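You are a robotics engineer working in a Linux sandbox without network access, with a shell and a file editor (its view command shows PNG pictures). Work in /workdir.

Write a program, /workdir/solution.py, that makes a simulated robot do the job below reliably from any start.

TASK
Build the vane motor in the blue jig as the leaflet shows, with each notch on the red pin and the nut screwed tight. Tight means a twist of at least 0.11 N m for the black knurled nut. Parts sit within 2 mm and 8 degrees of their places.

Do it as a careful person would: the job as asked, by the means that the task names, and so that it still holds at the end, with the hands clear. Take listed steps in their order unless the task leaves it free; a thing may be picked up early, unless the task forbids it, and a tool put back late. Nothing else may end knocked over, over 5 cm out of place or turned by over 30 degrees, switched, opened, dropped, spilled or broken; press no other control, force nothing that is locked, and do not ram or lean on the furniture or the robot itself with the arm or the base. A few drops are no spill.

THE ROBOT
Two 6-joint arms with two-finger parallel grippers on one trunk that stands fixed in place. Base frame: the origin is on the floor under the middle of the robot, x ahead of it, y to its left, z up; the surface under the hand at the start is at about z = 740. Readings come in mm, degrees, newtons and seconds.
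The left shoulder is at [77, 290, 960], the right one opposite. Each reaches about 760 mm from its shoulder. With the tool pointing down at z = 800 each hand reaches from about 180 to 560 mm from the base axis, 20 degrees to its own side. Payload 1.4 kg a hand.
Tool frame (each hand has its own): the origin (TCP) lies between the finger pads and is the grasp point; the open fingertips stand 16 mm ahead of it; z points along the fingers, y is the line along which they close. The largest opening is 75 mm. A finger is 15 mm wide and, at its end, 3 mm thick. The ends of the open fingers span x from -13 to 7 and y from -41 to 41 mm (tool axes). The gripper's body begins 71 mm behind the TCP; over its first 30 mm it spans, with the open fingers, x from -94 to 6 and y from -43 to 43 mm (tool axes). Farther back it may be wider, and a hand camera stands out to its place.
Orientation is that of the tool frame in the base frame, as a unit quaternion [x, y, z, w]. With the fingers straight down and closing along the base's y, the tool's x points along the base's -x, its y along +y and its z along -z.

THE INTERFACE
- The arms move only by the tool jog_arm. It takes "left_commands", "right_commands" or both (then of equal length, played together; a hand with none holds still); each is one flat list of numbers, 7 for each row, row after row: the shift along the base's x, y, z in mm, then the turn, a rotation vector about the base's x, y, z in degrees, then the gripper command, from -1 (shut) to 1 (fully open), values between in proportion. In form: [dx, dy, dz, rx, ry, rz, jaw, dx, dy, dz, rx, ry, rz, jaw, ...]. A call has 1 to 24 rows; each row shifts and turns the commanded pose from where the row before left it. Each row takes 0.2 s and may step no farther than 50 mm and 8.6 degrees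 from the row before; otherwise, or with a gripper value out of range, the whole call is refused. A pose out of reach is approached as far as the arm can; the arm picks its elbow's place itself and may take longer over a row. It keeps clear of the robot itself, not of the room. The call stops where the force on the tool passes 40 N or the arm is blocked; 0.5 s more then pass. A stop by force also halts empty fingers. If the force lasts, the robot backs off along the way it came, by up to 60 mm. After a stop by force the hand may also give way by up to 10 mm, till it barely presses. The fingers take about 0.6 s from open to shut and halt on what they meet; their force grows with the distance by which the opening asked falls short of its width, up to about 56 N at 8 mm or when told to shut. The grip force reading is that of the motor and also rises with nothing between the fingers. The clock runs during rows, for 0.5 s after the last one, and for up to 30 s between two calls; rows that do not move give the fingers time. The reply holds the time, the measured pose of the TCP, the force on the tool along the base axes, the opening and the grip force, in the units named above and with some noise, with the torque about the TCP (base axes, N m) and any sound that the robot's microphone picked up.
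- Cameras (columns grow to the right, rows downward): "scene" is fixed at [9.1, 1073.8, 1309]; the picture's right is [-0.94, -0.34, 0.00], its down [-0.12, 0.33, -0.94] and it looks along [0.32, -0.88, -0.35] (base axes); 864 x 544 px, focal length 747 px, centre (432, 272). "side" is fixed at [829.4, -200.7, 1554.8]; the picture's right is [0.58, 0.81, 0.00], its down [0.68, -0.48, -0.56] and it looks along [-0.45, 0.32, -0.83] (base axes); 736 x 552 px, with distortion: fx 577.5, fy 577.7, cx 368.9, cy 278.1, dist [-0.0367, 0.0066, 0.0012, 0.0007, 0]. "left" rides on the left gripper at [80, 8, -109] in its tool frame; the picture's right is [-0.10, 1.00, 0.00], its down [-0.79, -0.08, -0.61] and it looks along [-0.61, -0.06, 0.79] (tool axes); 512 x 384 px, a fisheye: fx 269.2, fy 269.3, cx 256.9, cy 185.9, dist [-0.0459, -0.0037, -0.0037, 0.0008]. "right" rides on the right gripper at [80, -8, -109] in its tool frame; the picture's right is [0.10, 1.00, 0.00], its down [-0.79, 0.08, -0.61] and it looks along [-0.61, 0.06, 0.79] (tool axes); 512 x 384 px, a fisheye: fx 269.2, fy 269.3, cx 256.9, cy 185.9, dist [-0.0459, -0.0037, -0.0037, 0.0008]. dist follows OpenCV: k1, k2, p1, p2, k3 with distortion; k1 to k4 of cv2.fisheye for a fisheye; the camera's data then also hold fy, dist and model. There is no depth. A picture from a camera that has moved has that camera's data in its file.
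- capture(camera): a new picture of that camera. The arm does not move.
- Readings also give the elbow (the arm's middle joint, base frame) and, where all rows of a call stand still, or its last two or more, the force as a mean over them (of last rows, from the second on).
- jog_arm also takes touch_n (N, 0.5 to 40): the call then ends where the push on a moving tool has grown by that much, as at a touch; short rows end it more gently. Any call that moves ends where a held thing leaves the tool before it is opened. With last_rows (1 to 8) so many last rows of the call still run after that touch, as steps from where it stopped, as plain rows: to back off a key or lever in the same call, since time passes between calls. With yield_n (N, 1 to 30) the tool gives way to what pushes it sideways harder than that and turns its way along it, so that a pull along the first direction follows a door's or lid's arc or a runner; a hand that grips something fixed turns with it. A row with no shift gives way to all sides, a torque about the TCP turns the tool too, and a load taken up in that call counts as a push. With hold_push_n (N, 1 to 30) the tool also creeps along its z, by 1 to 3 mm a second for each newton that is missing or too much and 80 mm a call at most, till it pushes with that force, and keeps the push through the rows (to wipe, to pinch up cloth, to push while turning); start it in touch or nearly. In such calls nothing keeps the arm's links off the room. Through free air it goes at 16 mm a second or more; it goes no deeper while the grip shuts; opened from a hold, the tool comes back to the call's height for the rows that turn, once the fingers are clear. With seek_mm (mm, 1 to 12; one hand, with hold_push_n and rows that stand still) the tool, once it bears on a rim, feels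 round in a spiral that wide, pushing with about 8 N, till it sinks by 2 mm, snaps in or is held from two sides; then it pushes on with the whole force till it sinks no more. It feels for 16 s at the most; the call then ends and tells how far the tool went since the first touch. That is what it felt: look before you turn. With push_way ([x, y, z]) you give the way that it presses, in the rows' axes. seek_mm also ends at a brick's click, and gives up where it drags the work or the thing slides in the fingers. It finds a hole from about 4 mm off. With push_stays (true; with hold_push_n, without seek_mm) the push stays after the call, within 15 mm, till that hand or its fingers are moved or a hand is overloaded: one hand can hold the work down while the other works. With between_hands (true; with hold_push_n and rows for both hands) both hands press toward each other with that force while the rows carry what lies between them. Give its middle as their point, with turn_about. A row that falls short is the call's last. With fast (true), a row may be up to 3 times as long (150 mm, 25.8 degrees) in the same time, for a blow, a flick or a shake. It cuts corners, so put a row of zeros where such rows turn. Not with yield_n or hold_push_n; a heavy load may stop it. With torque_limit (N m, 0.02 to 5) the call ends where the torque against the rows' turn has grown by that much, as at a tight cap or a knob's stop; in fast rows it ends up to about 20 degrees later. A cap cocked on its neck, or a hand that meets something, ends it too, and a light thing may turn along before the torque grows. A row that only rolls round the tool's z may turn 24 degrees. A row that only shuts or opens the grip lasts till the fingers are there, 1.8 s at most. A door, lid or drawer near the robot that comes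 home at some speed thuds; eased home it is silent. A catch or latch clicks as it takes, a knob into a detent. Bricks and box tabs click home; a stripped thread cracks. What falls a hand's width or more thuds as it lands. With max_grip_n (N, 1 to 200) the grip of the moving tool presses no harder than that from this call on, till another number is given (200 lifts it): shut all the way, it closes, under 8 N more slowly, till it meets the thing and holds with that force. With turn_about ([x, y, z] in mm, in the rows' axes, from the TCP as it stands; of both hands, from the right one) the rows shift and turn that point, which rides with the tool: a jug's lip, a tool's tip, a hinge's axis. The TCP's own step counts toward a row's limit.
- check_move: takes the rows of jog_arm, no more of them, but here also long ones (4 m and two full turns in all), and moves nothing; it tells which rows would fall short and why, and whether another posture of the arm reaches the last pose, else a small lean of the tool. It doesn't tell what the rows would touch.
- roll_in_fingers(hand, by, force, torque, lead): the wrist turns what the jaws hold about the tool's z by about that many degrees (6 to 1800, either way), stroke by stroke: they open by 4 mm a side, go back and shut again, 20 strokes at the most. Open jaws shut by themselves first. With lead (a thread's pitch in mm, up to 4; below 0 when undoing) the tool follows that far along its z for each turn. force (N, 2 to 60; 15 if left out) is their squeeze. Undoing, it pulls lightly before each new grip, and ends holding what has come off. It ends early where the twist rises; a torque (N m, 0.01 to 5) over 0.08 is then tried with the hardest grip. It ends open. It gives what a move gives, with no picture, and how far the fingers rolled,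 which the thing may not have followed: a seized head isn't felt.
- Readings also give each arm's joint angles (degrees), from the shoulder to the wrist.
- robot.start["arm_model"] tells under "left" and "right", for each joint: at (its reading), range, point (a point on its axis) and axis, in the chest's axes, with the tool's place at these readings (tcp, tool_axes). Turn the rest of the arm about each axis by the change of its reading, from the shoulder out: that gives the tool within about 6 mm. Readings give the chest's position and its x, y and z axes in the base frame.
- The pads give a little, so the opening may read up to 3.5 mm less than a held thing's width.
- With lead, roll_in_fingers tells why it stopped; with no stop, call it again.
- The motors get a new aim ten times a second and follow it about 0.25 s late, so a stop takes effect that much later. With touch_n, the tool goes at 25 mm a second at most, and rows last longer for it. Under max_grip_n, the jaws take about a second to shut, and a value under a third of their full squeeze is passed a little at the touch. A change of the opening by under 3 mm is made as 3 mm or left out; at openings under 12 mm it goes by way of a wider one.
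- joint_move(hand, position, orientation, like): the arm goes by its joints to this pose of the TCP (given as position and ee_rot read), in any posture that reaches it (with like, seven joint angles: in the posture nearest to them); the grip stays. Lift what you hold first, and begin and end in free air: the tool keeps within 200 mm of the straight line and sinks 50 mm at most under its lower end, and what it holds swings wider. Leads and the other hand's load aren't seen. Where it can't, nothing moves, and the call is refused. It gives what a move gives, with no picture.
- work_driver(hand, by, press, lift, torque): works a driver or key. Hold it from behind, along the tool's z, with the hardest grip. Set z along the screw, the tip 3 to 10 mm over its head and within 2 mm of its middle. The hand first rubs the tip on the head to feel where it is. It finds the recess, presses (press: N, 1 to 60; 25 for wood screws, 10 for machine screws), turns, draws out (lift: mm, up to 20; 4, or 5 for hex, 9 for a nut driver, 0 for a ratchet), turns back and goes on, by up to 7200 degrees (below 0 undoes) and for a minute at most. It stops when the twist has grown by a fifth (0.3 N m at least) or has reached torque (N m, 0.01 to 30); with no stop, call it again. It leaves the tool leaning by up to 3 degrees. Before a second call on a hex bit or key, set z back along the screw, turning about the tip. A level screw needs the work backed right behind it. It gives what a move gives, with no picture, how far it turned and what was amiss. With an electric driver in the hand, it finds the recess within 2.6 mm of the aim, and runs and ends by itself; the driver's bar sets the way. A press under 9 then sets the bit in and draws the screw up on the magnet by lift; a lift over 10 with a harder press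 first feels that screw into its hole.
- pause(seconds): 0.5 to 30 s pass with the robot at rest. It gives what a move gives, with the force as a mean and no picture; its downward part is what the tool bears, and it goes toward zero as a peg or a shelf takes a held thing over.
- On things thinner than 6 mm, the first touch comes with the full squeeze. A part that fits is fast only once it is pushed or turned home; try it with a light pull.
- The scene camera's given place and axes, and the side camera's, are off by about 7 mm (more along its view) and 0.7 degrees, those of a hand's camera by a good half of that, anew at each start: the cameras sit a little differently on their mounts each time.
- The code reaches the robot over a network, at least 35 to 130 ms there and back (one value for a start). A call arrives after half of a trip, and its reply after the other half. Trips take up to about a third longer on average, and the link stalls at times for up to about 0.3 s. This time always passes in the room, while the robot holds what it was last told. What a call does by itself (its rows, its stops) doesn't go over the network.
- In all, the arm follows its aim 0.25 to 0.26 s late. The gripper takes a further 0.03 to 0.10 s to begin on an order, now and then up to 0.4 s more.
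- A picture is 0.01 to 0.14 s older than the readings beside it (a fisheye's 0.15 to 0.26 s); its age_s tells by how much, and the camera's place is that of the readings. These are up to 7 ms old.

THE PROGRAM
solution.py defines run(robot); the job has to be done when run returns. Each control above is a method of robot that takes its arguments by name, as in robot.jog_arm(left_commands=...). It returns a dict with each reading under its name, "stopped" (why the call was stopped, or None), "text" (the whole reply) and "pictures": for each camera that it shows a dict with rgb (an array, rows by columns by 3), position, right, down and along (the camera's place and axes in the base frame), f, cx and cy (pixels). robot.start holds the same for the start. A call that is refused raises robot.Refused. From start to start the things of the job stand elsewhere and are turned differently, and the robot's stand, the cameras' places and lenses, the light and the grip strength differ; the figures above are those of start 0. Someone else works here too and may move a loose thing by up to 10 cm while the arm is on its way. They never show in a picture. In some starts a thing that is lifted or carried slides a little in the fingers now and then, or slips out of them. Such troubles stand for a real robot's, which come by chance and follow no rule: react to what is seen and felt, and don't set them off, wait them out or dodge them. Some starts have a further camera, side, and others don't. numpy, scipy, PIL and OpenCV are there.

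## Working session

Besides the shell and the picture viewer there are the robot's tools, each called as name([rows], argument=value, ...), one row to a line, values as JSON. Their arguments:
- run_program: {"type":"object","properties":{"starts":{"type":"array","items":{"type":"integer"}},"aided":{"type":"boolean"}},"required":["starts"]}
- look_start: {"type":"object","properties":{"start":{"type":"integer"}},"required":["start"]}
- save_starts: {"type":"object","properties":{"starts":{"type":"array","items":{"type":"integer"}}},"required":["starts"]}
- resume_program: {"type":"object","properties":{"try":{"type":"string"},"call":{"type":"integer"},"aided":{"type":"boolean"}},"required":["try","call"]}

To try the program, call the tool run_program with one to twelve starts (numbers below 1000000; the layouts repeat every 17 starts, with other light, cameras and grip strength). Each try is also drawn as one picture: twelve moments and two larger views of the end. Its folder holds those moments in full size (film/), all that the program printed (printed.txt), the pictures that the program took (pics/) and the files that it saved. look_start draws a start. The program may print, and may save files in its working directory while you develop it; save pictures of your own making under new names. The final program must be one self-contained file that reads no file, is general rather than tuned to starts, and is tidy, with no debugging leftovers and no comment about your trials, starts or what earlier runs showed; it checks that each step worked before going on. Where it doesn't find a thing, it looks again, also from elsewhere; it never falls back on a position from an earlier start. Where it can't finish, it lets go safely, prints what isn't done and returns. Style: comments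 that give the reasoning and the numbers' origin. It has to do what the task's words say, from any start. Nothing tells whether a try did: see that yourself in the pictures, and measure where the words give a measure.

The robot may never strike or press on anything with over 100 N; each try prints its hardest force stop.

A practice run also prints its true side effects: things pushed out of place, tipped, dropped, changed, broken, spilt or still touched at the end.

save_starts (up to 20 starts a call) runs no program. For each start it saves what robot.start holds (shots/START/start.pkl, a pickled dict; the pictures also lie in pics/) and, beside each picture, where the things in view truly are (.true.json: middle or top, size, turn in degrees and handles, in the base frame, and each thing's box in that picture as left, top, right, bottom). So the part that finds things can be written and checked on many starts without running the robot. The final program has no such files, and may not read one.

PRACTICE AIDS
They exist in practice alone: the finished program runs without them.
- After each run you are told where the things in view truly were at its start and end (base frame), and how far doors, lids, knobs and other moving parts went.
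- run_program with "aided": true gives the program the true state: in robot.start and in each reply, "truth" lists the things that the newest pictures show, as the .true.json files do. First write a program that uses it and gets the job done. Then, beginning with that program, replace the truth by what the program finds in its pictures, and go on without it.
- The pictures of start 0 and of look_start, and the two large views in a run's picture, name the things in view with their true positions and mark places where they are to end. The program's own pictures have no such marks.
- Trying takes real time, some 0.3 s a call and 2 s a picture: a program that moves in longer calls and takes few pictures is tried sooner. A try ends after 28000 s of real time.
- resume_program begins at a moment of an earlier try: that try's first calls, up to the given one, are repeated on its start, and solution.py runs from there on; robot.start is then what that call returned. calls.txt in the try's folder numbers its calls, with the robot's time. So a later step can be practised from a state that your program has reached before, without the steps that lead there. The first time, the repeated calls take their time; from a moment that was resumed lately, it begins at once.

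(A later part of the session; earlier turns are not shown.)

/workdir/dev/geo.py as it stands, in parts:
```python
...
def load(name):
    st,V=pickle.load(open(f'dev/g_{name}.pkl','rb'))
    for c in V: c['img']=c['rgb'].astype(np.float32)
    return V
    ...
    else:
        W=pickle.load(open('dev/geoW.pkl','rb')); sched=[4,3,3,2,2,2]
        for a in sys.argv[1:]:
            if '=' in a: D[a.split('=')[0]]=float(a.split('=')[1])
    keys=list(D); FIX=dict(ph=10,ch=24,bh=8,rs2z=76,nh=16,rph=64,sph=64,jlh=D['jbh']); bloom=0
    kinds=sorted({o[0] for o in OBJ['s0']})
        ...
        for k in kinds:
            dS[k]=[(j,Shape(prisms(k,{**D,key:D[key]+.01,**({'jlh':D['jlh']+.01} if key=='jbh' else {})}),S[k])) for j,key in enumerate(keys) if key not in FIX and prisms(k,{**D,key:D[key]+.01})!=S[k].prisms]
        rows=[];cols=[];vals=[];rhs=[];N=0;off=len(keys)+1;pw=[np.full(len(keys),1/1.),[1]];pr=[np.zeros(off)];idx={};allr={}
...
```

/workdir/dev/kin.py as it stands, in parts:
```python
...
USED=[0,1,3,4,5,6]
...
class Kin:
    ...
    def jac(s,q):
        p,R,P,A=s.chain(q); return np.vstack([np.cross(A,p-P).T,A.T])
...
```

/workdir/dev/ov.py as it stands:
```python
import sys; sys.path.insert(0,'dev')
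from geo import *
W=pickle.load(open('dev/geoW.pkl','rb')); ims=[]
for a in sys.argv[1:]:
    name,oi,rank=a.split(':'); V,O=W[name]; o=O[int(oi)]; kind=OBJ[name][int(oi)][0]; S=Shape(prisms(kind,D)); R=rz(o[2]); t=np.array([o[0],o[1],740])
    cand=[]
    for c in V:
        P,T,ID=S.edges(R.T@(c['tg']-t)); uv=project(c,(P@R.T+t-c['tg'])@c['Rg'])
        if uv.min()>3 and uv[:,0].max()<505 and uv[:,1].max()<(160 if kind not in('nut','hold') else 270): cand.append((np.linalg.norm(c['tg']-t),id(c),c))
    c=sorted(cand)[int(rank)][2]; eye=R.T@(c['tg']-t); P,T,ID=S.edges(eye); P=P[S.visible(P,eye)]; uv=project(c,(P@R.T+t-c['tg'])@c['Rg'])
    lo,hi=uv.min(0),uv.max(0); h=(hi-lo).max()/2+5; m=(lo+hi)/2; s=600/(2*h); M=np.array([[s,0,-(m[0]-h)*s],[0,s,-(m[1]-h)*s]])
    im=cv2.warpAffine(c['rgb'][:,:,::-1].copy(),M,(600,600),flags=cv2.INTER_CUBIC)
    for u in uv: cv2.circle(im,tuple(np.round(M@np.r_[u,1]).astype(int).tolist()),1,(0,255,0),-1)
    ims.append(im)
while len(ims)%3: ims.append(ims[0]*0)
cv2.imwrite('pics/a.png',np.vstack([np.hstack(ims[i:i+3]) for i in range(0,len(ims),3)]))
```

View /workdir/pics/a.png

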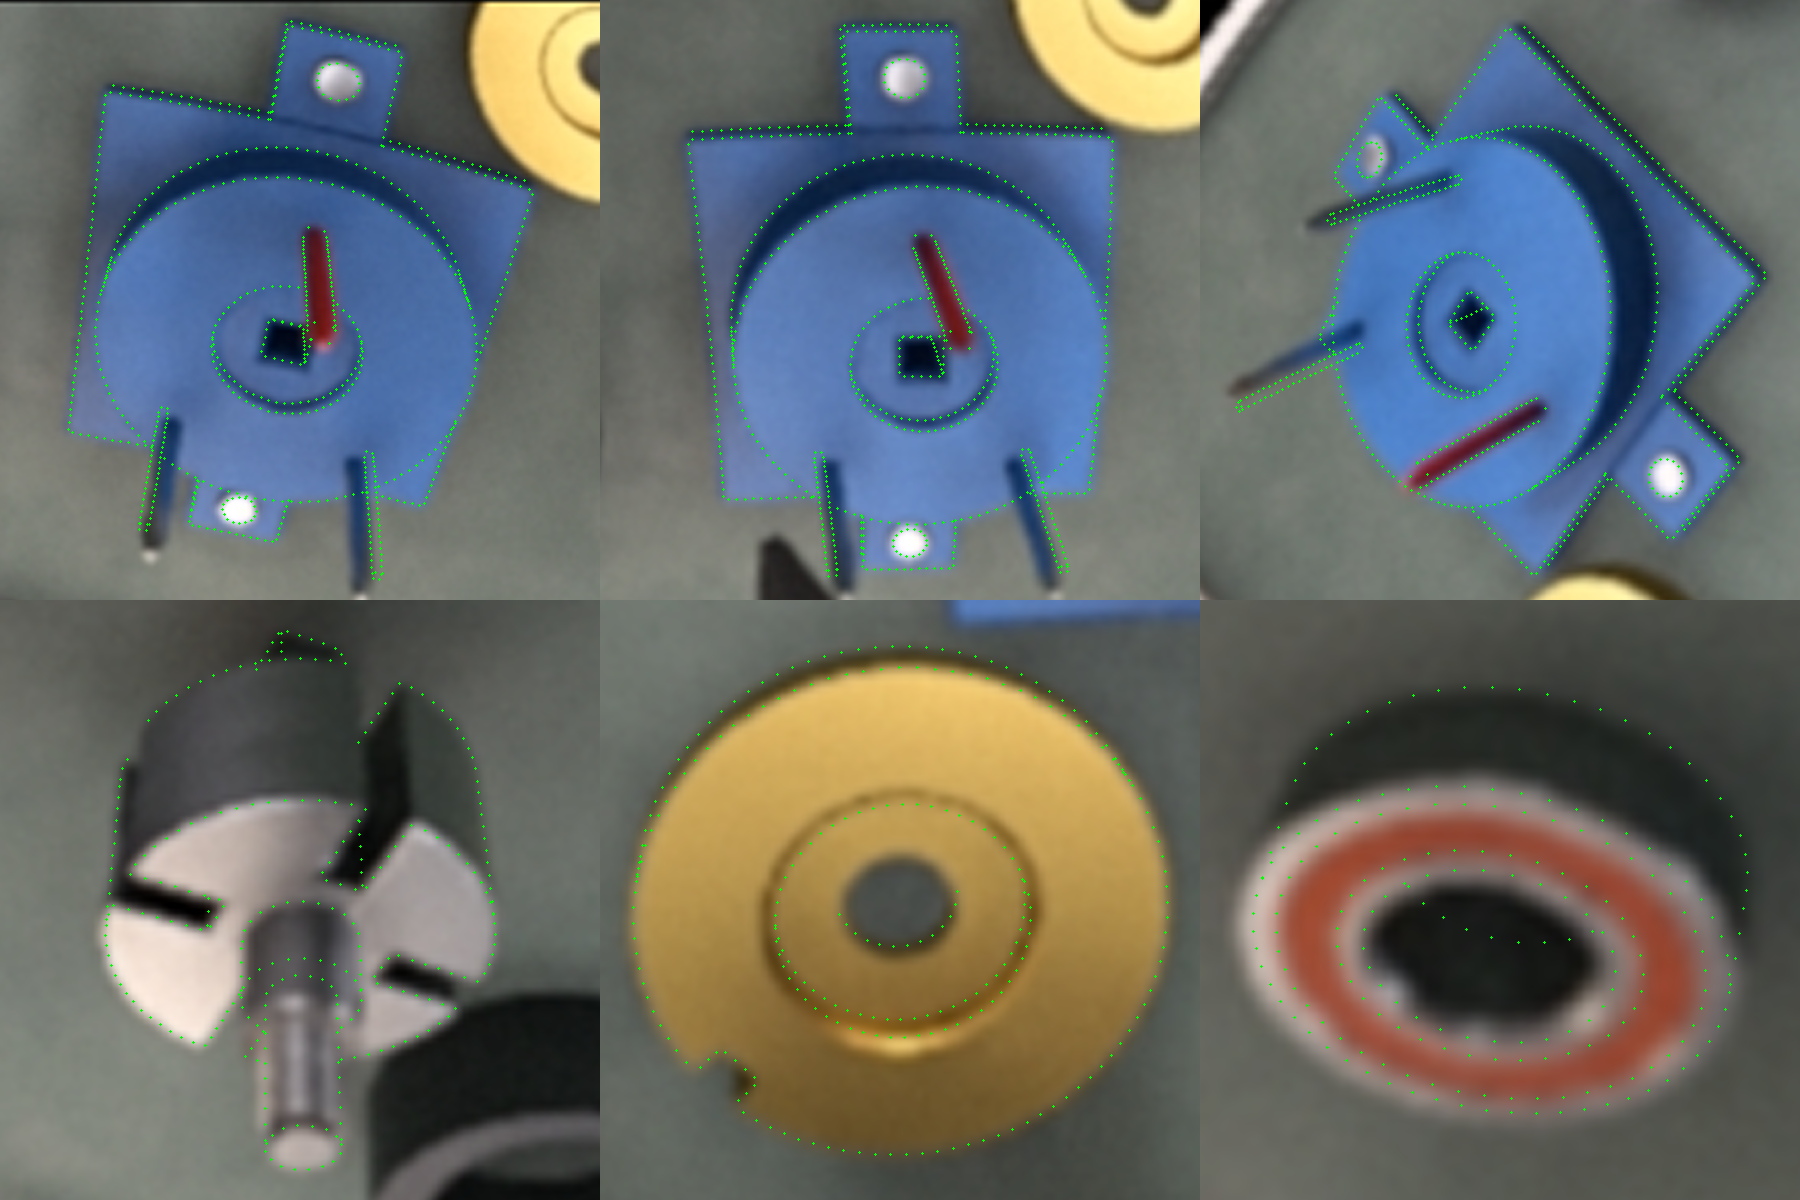

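```bash
cd /workdir; sed -i "s/,jlh=D\['jbh'\]); bloom=0/); bloom=0.15/; /D\['jlh'\]=D\['jbh'\]/d; s/,\*\*({'jlh':D\['jlh'\]+.01} if key=='jbh' else {})//" dev/geo.py; sed -i 's/sched=\[4,3,3,2,2,2\]/sched=[3,3,2,2,2,2,2]/' dev/geo.py; time python3 dev/geo.py spx=-24.3 spy=20.5 spr=2 jlh=4 jbh=6 jh=24 jpr=14.8 jpz=20 br=14 bo=11.6 bi=8.4 bbr=6.2 rs1z=63 ppr=15 ppz=6 phr=6.5 rs2=4| tail -8;  python3 dev/ov.py s0:0:1 s0:0:6 s0:6:0  s0:7:0 s0:8:0 s0:4:1
```

```text
2 75250 bloom 0.17 {'jig': 0.19, 'lo': 0.12, 'cyl': 0.11, 'rotor': 0.2, 'hold': 0.13, 'bear': 0.17, 'up': 0.17, 'nut': 0.17}
{'jb': 88.9, 'jbh': 5.66, 'jl': 132.98, 'jlw': 22.93, 'jlh': 4.7, 'jsx': 56.97, 'jsr': 4.15, 'jsh': 7.4, 'jr': 39.72, 'jh': 23.71, 'jpr': 15.61, 'jpz': 19.31, 'jq': 9.5, 'rpx': 27.74, 'rpr': 2.31, 'rph': 64.0, 'spx': -24.26, 'spy': 20.55, 'spr': 2.42, 'sph': 64.0, 'pr': 29.01, 'ph': 10.0, 'phr': 6.98, 'pnx': 24.65, 'pnw': 6.08, 'ppr': 15.62, 'ppz': 3.09, 'cr': 28.97, 'ch': 24.0, 'cbr': 22.39, 'cbx': -2.01, 'cnx': 24.52, 'cnw': 6.13, 'br': 13.37, 'bh': 8.0, 'bbr': 6.93, 'bo': 11.87, 'bi': 8.39, 'rr': 19.7, 'rz0': 26.2, 'rz1': 49.48, 'rsw': 4.79, 'rsx': 9.17, 'rs1': 5.92, 'rs1z': 62.52, 'rs2': 3.52, 'rs2z': 76.0, 'rq': 7.98, 'nr': 13.43, 'nh': 16.0, 'nz': 5.49, 'nr2': 11.09, 'nbr': 3.66, 'hl': 191.86, 'hw': 47.86, 'hh': 10.66, 'hbl': 47.96, 'hbw': 47.63, 'hbh': 32.67, 'hvx': -80.07, 'hvp': 33.96, 'vw': 10.07, 'vt': 3.96, 'vh': 26.98, 'hhr': 6.47}
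[[ 499.97  451.    552.07  399.02  331.    502.99  322.16  581.    521.78]
 [  99.65  224.16  177.14   74.01   -7.09 -141.    136.85 -176.98  -52.09]
 [  90.     88.55   39.01  248.85    0.     -0.      1.84    0.    -11.87]]
[[ 400.11  238.01  323.94  465.97  287.01  279.    459.99  421.    433.09]
 [  99.63  113.08   97.95  198.   -115.99  -52.99 -117.99 -213.    -17.06]
 [  89.95   75.12  271.25  215.64   -0.      0.     55.2     0.     14.17]]
real	0m38.650s
user	0m37.677s
sys	0m1.096s
```

View /workdir/pics/a.png

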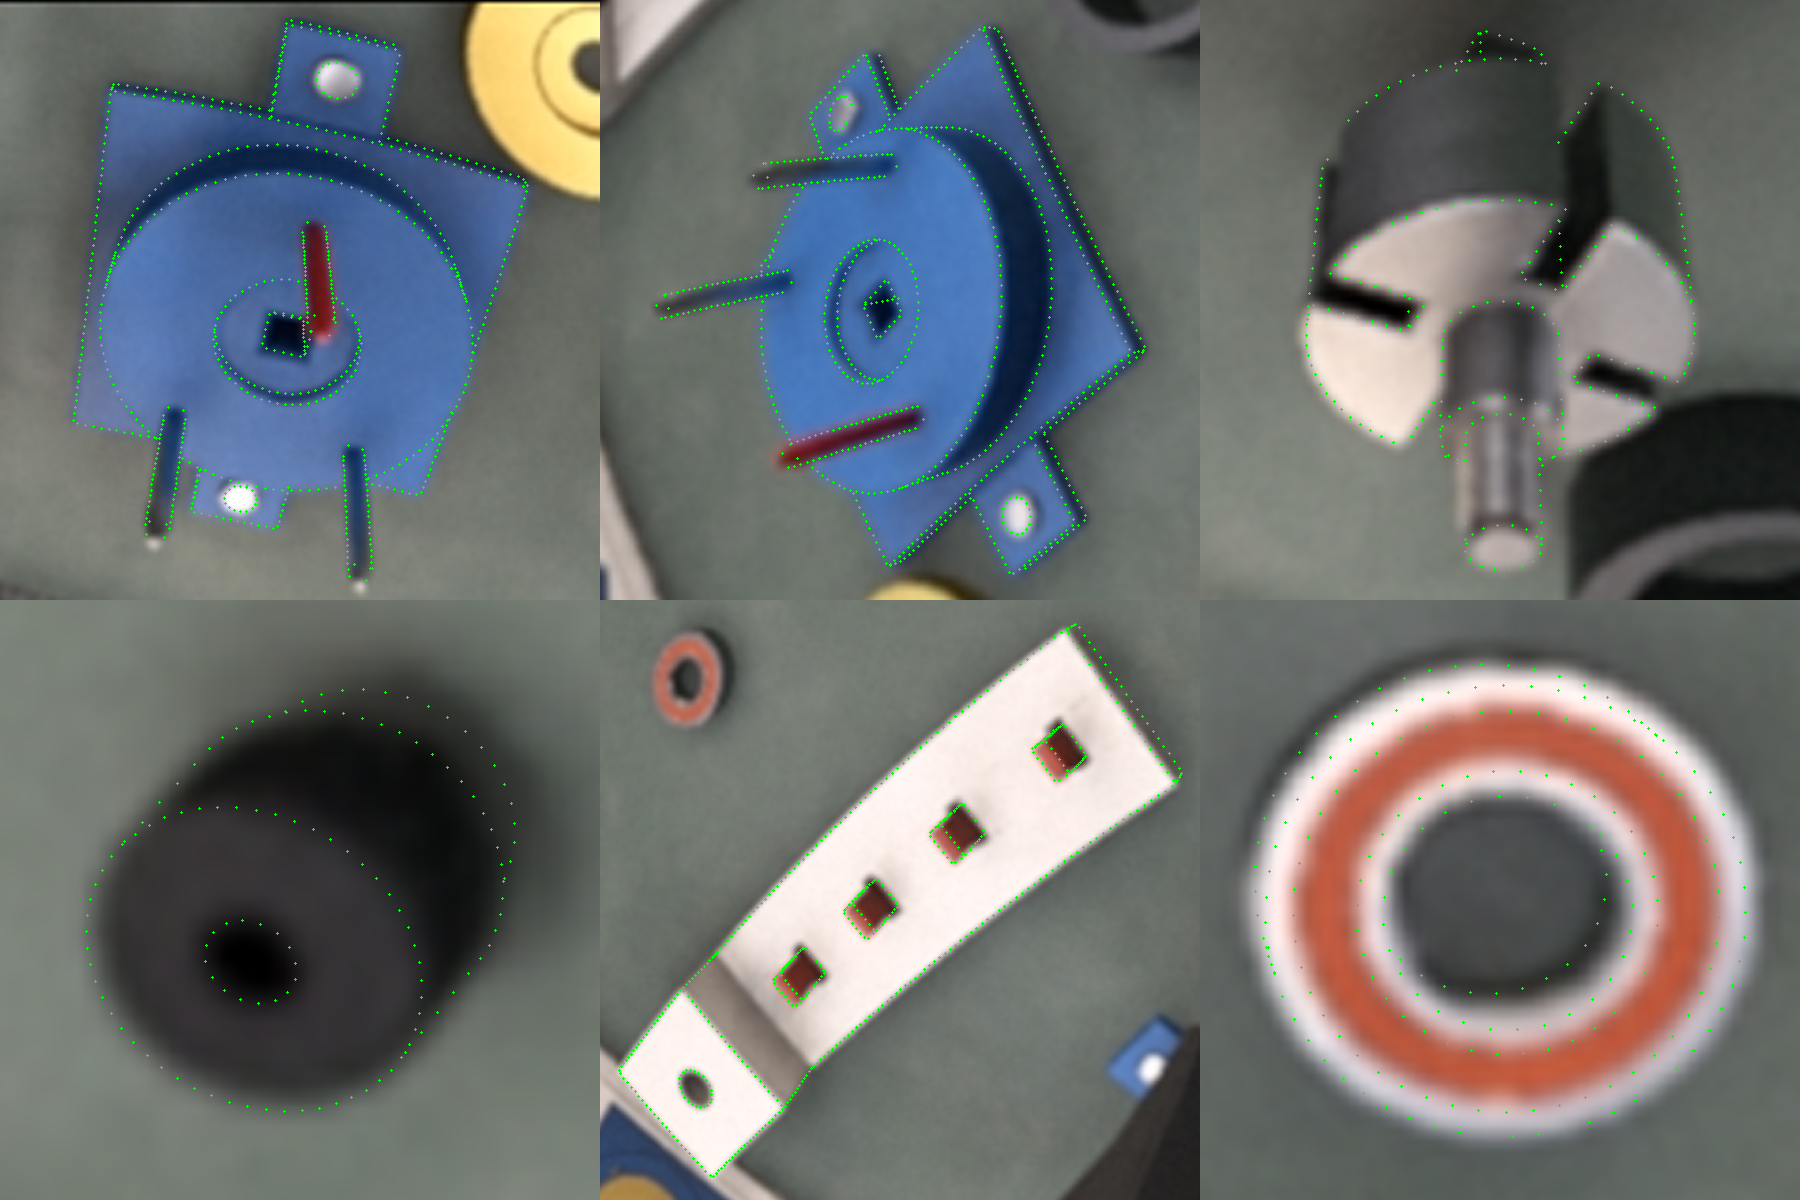

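```bash
cd /workdir
cat > dev/t7.py <<'E'
import pickle,sys; sys.path.insert(0,'dev')
from kin import *
np.set_printoptions(linewidth=200,suppress=True,precision=2)
for run in ('runs/004_start0','runs/004_start5'):
  st,L=pickle.load(open(run+'/log.pkl','rb')); K=Kin(st,'left')
  S=[];T=[];G=[];prev=None
  for t,q,p,R,r in L:
    if t=='cap': continue
    qm=np.radians(np.array(r['left_joint angles'])[USED]); J=K.jac(qm); J[:3]/=1000
    S.append(q-qm); T.append(J.T@np.r_[r['left_ft_force'],r['left_ft_torque']])
    if t=='goto' and prev is not None and np.abs(q-prev).max()>0.05: G.append((np.degrees(q-prev),np.degrees(q-qm)))
    prev=q
  S=np.array(S);T=np.array(T)
  for j in range(6):
    a,b=np.polyfit(S[:,j],T[:,j],1); d=np.array([g[0][j] for g in G]); l=np.array([g[1][j] for g in G])
    print(j,'K %.1f off %.2f res %.3f'%(-a,b,np.std(T[:,j]-a*S[:,j]-b)),'lag+ %.2f sd %.2f  lag- %.2f sd %.2f'%(l[d>2].mean(),l[d>2].std(),l[d<-2].mean(),l[d<-2].std()))
E
python3 dev/t7.py
```

```text
0 K -1.1 off -0.03 res 0.226 lag+ 1.32 sd 0.75  lag- 1.09 sd 0.80
1 K -3.9 off 0.10 res 0.462 lag+ 3.55 sd 1.43  lag- 1.31 sd 1.34
2 K 8.0 off -0.03 res 1.017 lag+ -2.19 sd 1.88  lag- -5.11 sd 2.21
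3 K -11.4 off -0.04 res 0.756 lag+ 2.54 sd 1.14  lag- 1.23 sd 1.27
4 K -0.2 off 0.01 res 0.091 lag+ 0.39 sd 0.69  lag- -0.41 sd 0.79
5 K 0.9 off -0.01 res 0.090 lag+ 1.59 sd 0.57  lag- 0.82 sd 0.89
0 K -0.2 off -0.02 res 0.214 lag+ 5.59 sd 3.37  lag- 5.95 sd 3.14
1 K -0.6 off 0.10 res 0.444 lag+ 8.82 sd 4.06  lag- 5.63 sd 3.99
2 K 1.5 off 0.22 res 1.022 lag+ -6.90 sd 5.63  lag- -12.25 sd 6.26
3 K -1.8 off 0.19 res 0.754 lag+ 5.52 sd 3.24  lag- 3.49 sd 3.76
4 K 0.6 off 0.01 res 0.094 lag+ 0.59 sd 2.56  lag- -0.46 sd 2.87
5 K -0.1 off -0.01 res 0.086 lag+ 5.82 sd 2.30  lag- 5.15 sd 3.73
```

```bash
cd /workdir && ls -la . dev runs && wc -l dev/*.py
```

```text
.:
total 52
drwxr-xr-x  7 agent agent 4096 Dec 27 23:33 .
drwxr-xr-x 22 root  root  4096 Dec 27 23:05 ..
-rw-r--r--  1 agent agent  600 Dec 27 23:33 crops.py
drwxr-xr-x  2 agent agent 4096 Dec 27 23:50 dev
-rw-r--r--  1 agent agent  778 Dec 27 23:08 lay.py
-rw-r--r--  1 agent agent  801 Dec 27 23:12 mont.py
drwxr-xr-x  2 agent agent 4096 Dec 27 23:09 pics
drwxr-xr-x  8 agent agent 4096 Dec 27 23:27 runs
drwxr-xr-x 19 agent agent 4096 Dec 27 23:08 shots
-rw-r--r--  1 agent agent 4721 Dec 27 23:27 solution.py
drwxr-xr-x  3 agent agent 4096 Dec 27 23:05 start0

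dev:
total 468852
drwxr-xr-x 2 agent agent      4096 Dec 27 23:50 .
drwxr-xr-x 7 agent agent      4096 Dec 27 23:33 ..
-rw-r--r-- 1 agent agent      1705 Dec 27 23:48 dims.pkl
-rw-r--r-- 1 agent agent      3825 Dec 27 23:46 eng.py
-rw-r--r-- 1 agent agent      2196 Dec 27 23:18 exp1.py
-rw-r--r-- 1 agent agent      1905 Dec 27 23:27 exp2.py
-rw-r--r-- 1 agent agent      1253 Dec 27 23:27 expbase.py
-rw-r--r-- 1 agent agent  46382844 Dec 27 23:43 g_s0.pkl
-rw-r--r-- 1 agent agent  27463337 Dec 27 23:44 g_s5.pkl
-rw-r--r-- 1 agent agent      9368 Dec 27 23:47 geo.py
-rw-r--r-- 1 agent agent 330457800 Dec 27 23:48 geoW.pkl
-rw-r--r-- 1 agent agent      1563 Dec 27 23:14 kin.py
-rw-r--r-- 1 agent agent     40291 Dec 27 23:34 layouts.pkl
-rw-r--r-- 1 agent agent      1139 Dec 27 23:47 ov.py
-rw-r--r-- 1 agent agent      5167 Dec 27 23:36 sfm.py
-rw-r--r-- 1 agent agent  48176807 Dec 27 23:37 sfm_s0.pkl
-rw-r--r-- 1 agent agent  27483841 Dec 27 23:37 sfm_s5.pkl
-rw-r--r-- 1 agent agent      1101 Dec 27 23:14 t1.py
-rw-r--r-- 1 agent agent       539 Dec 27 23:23 t2.py
-rw-r--r-- 1 agent agent      2095 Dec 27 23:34 t3.py
-rw-r--r-- 1 agent agent      2055 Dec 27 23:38 t4.py
-rw-r--r-- 1 agent agent      1156 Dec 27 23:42 t5.py
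-rw-r--r-- 1 agent agent      1713 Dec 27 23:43 t6.py
-rw-r--r-- 1 agent agent       929 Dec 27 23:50 t7.py

runs:
total 32
drwxr-xr-x 8 agent agent 4096 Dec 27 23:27 .
drwxr-xr-x 7 agent agent 4096 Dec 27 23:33 ..
drwxr-xr-x 4 agent agent 4096 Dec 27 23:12 002_start0
drwxr-xr-x 4 agent agent 4096 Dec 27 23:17 003_start0
drwxr-xr-x 4 agent agent 4096 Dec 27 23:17 003_start5
drwxr-xr-x 4 agent agent 4096 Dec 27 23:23 004_start0
drwxr-xr-x 4 agent agent 4096 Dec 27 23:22 004_start5
drwxr-xr-x 4 agent agent 4096 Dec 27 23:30 005_start0
   63 dev/eng.py
   45 dev/exp1.py
   30 dev/exp2.py
   27 dev/expbase.py
  122 dev/geo.py
   31 dev/kin.py
   16 dev/ov.py
   80 dev/sfm.py
   25 dev/t1.py
   10 dev/t2.py
   43 dev/t3.py
   29 dev/t4.py
   20 dev/t5.py
   28 dev/t6.py
   16 dev/t7.py
  585 total
```

```bash
cd /workdir && cat dev/kin.py dev/expbase.py dev/eng.py
```

```text
import numpy as np
from scipy.spatial.transform import Rotation as Rot
USED=[0,1,3,4,5,6]
def rot(v): return Rot.from_rotvec(v).as_matrix()
def rotvec(R): return Rot.from_matrix(R).as_rotvec()
class Kin:
    def __init__(s,start,hand):
        m=start['arm_model'][hand]
        c=np.array([0,0,960.])
        s.at=np.radians(np.array(m['at'])[USED]); s.range=np.radians(np.array(m['range'])[USED])
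        s.pt=np.array(m['point'])[USED]+c; ax=np.array(m['axis'])[USED]; s.ax=ax/np.linalg.norm(ax,axis=1)[:,None]
        s.tcp=np.array(m['tcp'])+c; s.R=Rot.from_matrix(np.array(m['tool_axes']).T).as_matrix()
    def chain(s,q):
        R=np.eye(3);t=np.zeros(3);P=[];A=[]
        for i in range(6):
            P.append(R@s.pt[i]+t);A.append(R@s.ax[i])
            Ri=rot(s.ax[i]*(q[i]-s.at[i])); t=R@(s.pt[i]-Ri@s.pt[i])+t; R=R@Ri
        return R@s.tcp+t,R@s.R,np.array(P),np.array(A)
    def fk(s,q): return s.chain(q)[:2]
    def jac(s,q):
        p,R,P,A=s.chain(q); return np.vstack([np.cross(A,p-P).T,A.T])
    def ik(s,p,R,q):
        q=np.array(q,float);W=np.array([1,1,1,200,200,200.])
        for it in range(60):
            pp,RR,P,A=s.chain(q); e=np.r_[p-pp,rotvec(R@RR.T)]*W
            if np.linalg.norm(e)<1e-3: break
            J=np.vstack([np.cross(A,pp-P).T,A.T])*W[:,None]
            d=np.linalg.solve(J.T@J+np.eye(6)*min(100,np.linalg.norm(e)*5),J.T@e)
            q=np.clip(q+d*min(1,0.3/np.abs(d).max()),s.range[:,0],s.range[:,1])
        return q,np.linalg.norm(e)
def down(yaw): return rot([0,0,np.radians(yaw)])@np.diag([-1.,1,-1])
import pickle,time,traceback
LOG=[]
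class Arm:
    def __init__(s,robot,h):
        s.robot=robot;s.h=h;s.K=Kin(robot.start,h);s.q=s.K.at.copy();s.p,s.R=s.K.fk(s.q);s.jaw=1;s.r=robot.start
    def send(s,poses,tag='',**k):
        rows=[]
        for p,R in poses:
            rows+=list(p-s.p)+list(np.degrees(rotvec(R@s.R.T)))+[s.jaw]
            s.p,s.R=p,R; s.q,e=s.K.ik(s.p,s.R,s.q)
        s.r=s.robot.jog_arm(**{s.h+'_commands':[float(v) for v in rows]},**k)
        LOG.append((tag,s.q.copy(),s.p.copy(),s.R.copy(),s.r)); return s.r
    def goto(s,p,R=None,n=None,tag='goto',**k):
        p=np.array(p,float)
        if R is None: R=s.R
        p0,R0=s.p,s.R; w=rotvec(R@R0.T)
        if n is None: n=int(max(np.linalg.norm(p-p0)/25,np.degrees(np.linalg.norm(w))/8))+1
        return s.send([(p0+(p-p0)*t,rot(w*t)@R0) for t in np.arange(1,n+1)/n],tag,**k)
    def cap(s,c=None):
        r=s.robot.capture(camera=c or s.h); LOG.append(('cap',None,None,None,r)); return r
    def ok(s,p,R):
        q,e=s.K.ik(np.array(p,float),R,s.q)
        return e<0.01 and q[2]>0.35 and (np.abs(q-s.K.range.T)>0.04).all()
def run(robot):
    try: run1(robot)
    except Exception: traceback.print_exc()
    pickle.dump((robot.start,LOG),open('log.pkl','wb'))
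import numpy as np, cv2
from scipy.spatial.transform import Rotation as Rot
def rot(v): return Rot.from_rotvec(v).as_matrix()
def rz(d): return rot([0,0,np.radians(d)])
def disc(r,z0,z1,x=0,y=0,mode='add',n=None): return dict(r=r,z0=z0,z1=z1,x=x,y=y,mode=mode,n=n or int(r*2*np.pi/1.6)+4)
def block(a,b,z0,z1,x=0,y=0,mode='add',n=None): return dict(a=a/2,b=b/2,z0=z0,z1=z1,x=x,y=y,mode=mode,n=n or (int(a/1.6)+1,int(b/1.6)+1))
class Shape:
    def __init__(s,prisms,like=None):
        s.prisms=prisms; P=[];T=[];N=[];M=[];ID=[];s.rods=[]
        for k,p in enumerate(prisms):
            if 'r' in p:
                a=(np.arange(p['n'])+.5)*2*np.pi/p['n']; n=np.c_[np.cos(a),np.sin(a)]; xy=n*p['r']
            else:
                u,v=[(np.arange(m)+.5)/m*2-1 for m in p['n']]
                xy=np.r_[np.c_[u,u*0+1],np.c_[u,u*0-1],np.c_[v*0+1,v],np.c_[v*0-1,v]]; n=np.where(np.abs(xy)==1,xy,0); xy=xy*[p['a'],p['b']]
            for j,z in enumerate((p['z0'],p['z1'])):
                P.append(np.c_[xy+[p['x'],p['y']],np.full(len(xy),z)]); N.append(np.c_[n,0*n[:,0]]); M.append(np.tile([0,0,1.],(len(n),1))); ID.append(np.full(len(n),k*4+j))
            nz=like.nz[k] if like else int((p['z1']-p['z0'])/1.8); s.__dict__.setdefault('nz',[]).append(nz)
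            zs=p['z0']+(np.arange(nz)+.5)/max(nz,1)*(p['z1']-p['z0'])
            if 'a' in p and nz>2:
                for sx in(1,-1):
                    for sy in (1,-1):
                        P.append(np.c_[zs*0+p['x']+sx*p['a'],zs*0+p['y']+sy*p['b'],zs]); N.append(np.tile([1.,0,0],(nz,1))); M.append(np.tile([0,1.,0],(nz,1))); ID.append(np.full(nz,k*4+2))
            elif 'r' in p and p['mode']=='add' and nz>2: s.rods.append((k,p,zs))
        P,N,M,ID=map(np.concatenate,(P,N,M,ID))
        if like: keep=like.keep
        else:
            cnt=sum(s.inside(P+.05*(a*N+b*M)).astype(int) for a in(1,-1) for b in (1,-1))
            paint=np.array([p['mode']=='paint' for p in prisms])[ID//4]
            keep=(cnt%2==1)|(paint&(ID%4==1))
        s.keep=keep; s.P,s.T,s.ID=P[keep],np.cross(M,N)[keep],ID[keep]
    def inside(s,X):
        x,y,z=X[...,0],X[...,1],X[...,2]; out=np.zeros(x.shape,bool)
        for p in s.prisms:
            if p['mode']=='paint': continue
            m=(z>p['z0'])&(z<p['z1'])
            m&=((x-p['x'])**2+(y-p['y'])**2<p['r']**2) if 'r' in p else (np.abs(x-p['x'])<p['a'])&(np.abs(y-p['y'])<p['b'])
            out=out|m if p['mode']=='add' else out&~m
        return out
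    def edges(s,eye):
        P,T,ID=[s.P],[s.T],[s.ID]
        for k,p,zs in s.rods:
            d=eye[:2]-[p['x'],p['y']]; a0=np.arctan2(d[1],d[0]); da=np.arccos(min(1,p['r']/np.hypot(*d)))
            for a in(a0+da,a0-da):
                P.append(np.c_[zs*0+p['x']+p['r']*np.cos(a),zs*0+p['y']+p['r']*np.sin(a),zs]); T.append(np.tile([0,0,1.],(len(zs),1))); ID.append(np.full(len(zs),k*4+3))
        return map(np.concatenate,(P,T,ID))
    def visible(s,P,eye):
        d=eye-P; d/=np.linalg.norm(d,axis=1)[:,None]
        return ~s.inside(P[:,None]+d[:,None]*np.r_[.3,1,np.arange(2,80,1.7)][:,None]).any(1)
def project(c,P):
    r=np.hypot(P[...,0],P[...,1])+1e-9; th=np.arctan2(r,P[...,2]); k=c['dist']; t2=th*th
    s=th*(1+t2*(k[0]+t2*(k[1]+t2*(k[2]+t2*k[3]))))/r
    return np.stack([c['f']*s*P[...,0]+c['cx'],c['fy']*s*P[...,1]+c['cy']],-1)
def peaks(img,uv,n,L):
    d=np.arange(-L-1,L+1.01,.5); t=n[:,::-1]*[1,-1]
    pr=0
    for o in(-1,0,1):
        g=(uv[:,None]+n[:,None]*d[:,None]+t[:,None]*o).astype(np.float32)
        pr=pr+cv2.remap(img,g[...,0],g[...,1],cv2.INTER_CUBIC)/3
    df=pr[:,3:]-pr[:,:-3]; G=np.linalg.norm(df,axis=2)/1.5; d=(d[3:]+d[:-3])/2
    a,b,c=G[:,:-2],G[:,1:-1],G[:,2:]; pk=(b>a)&(b>=c)
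    D=d[1:-1]+np.where(pk,.25*(a-c)/np.minimum(a-2*b+c,-1e-6),0)
    return D,np.where(pk,b,0),np.sign(df.sum(2))[:,1:-1]
```

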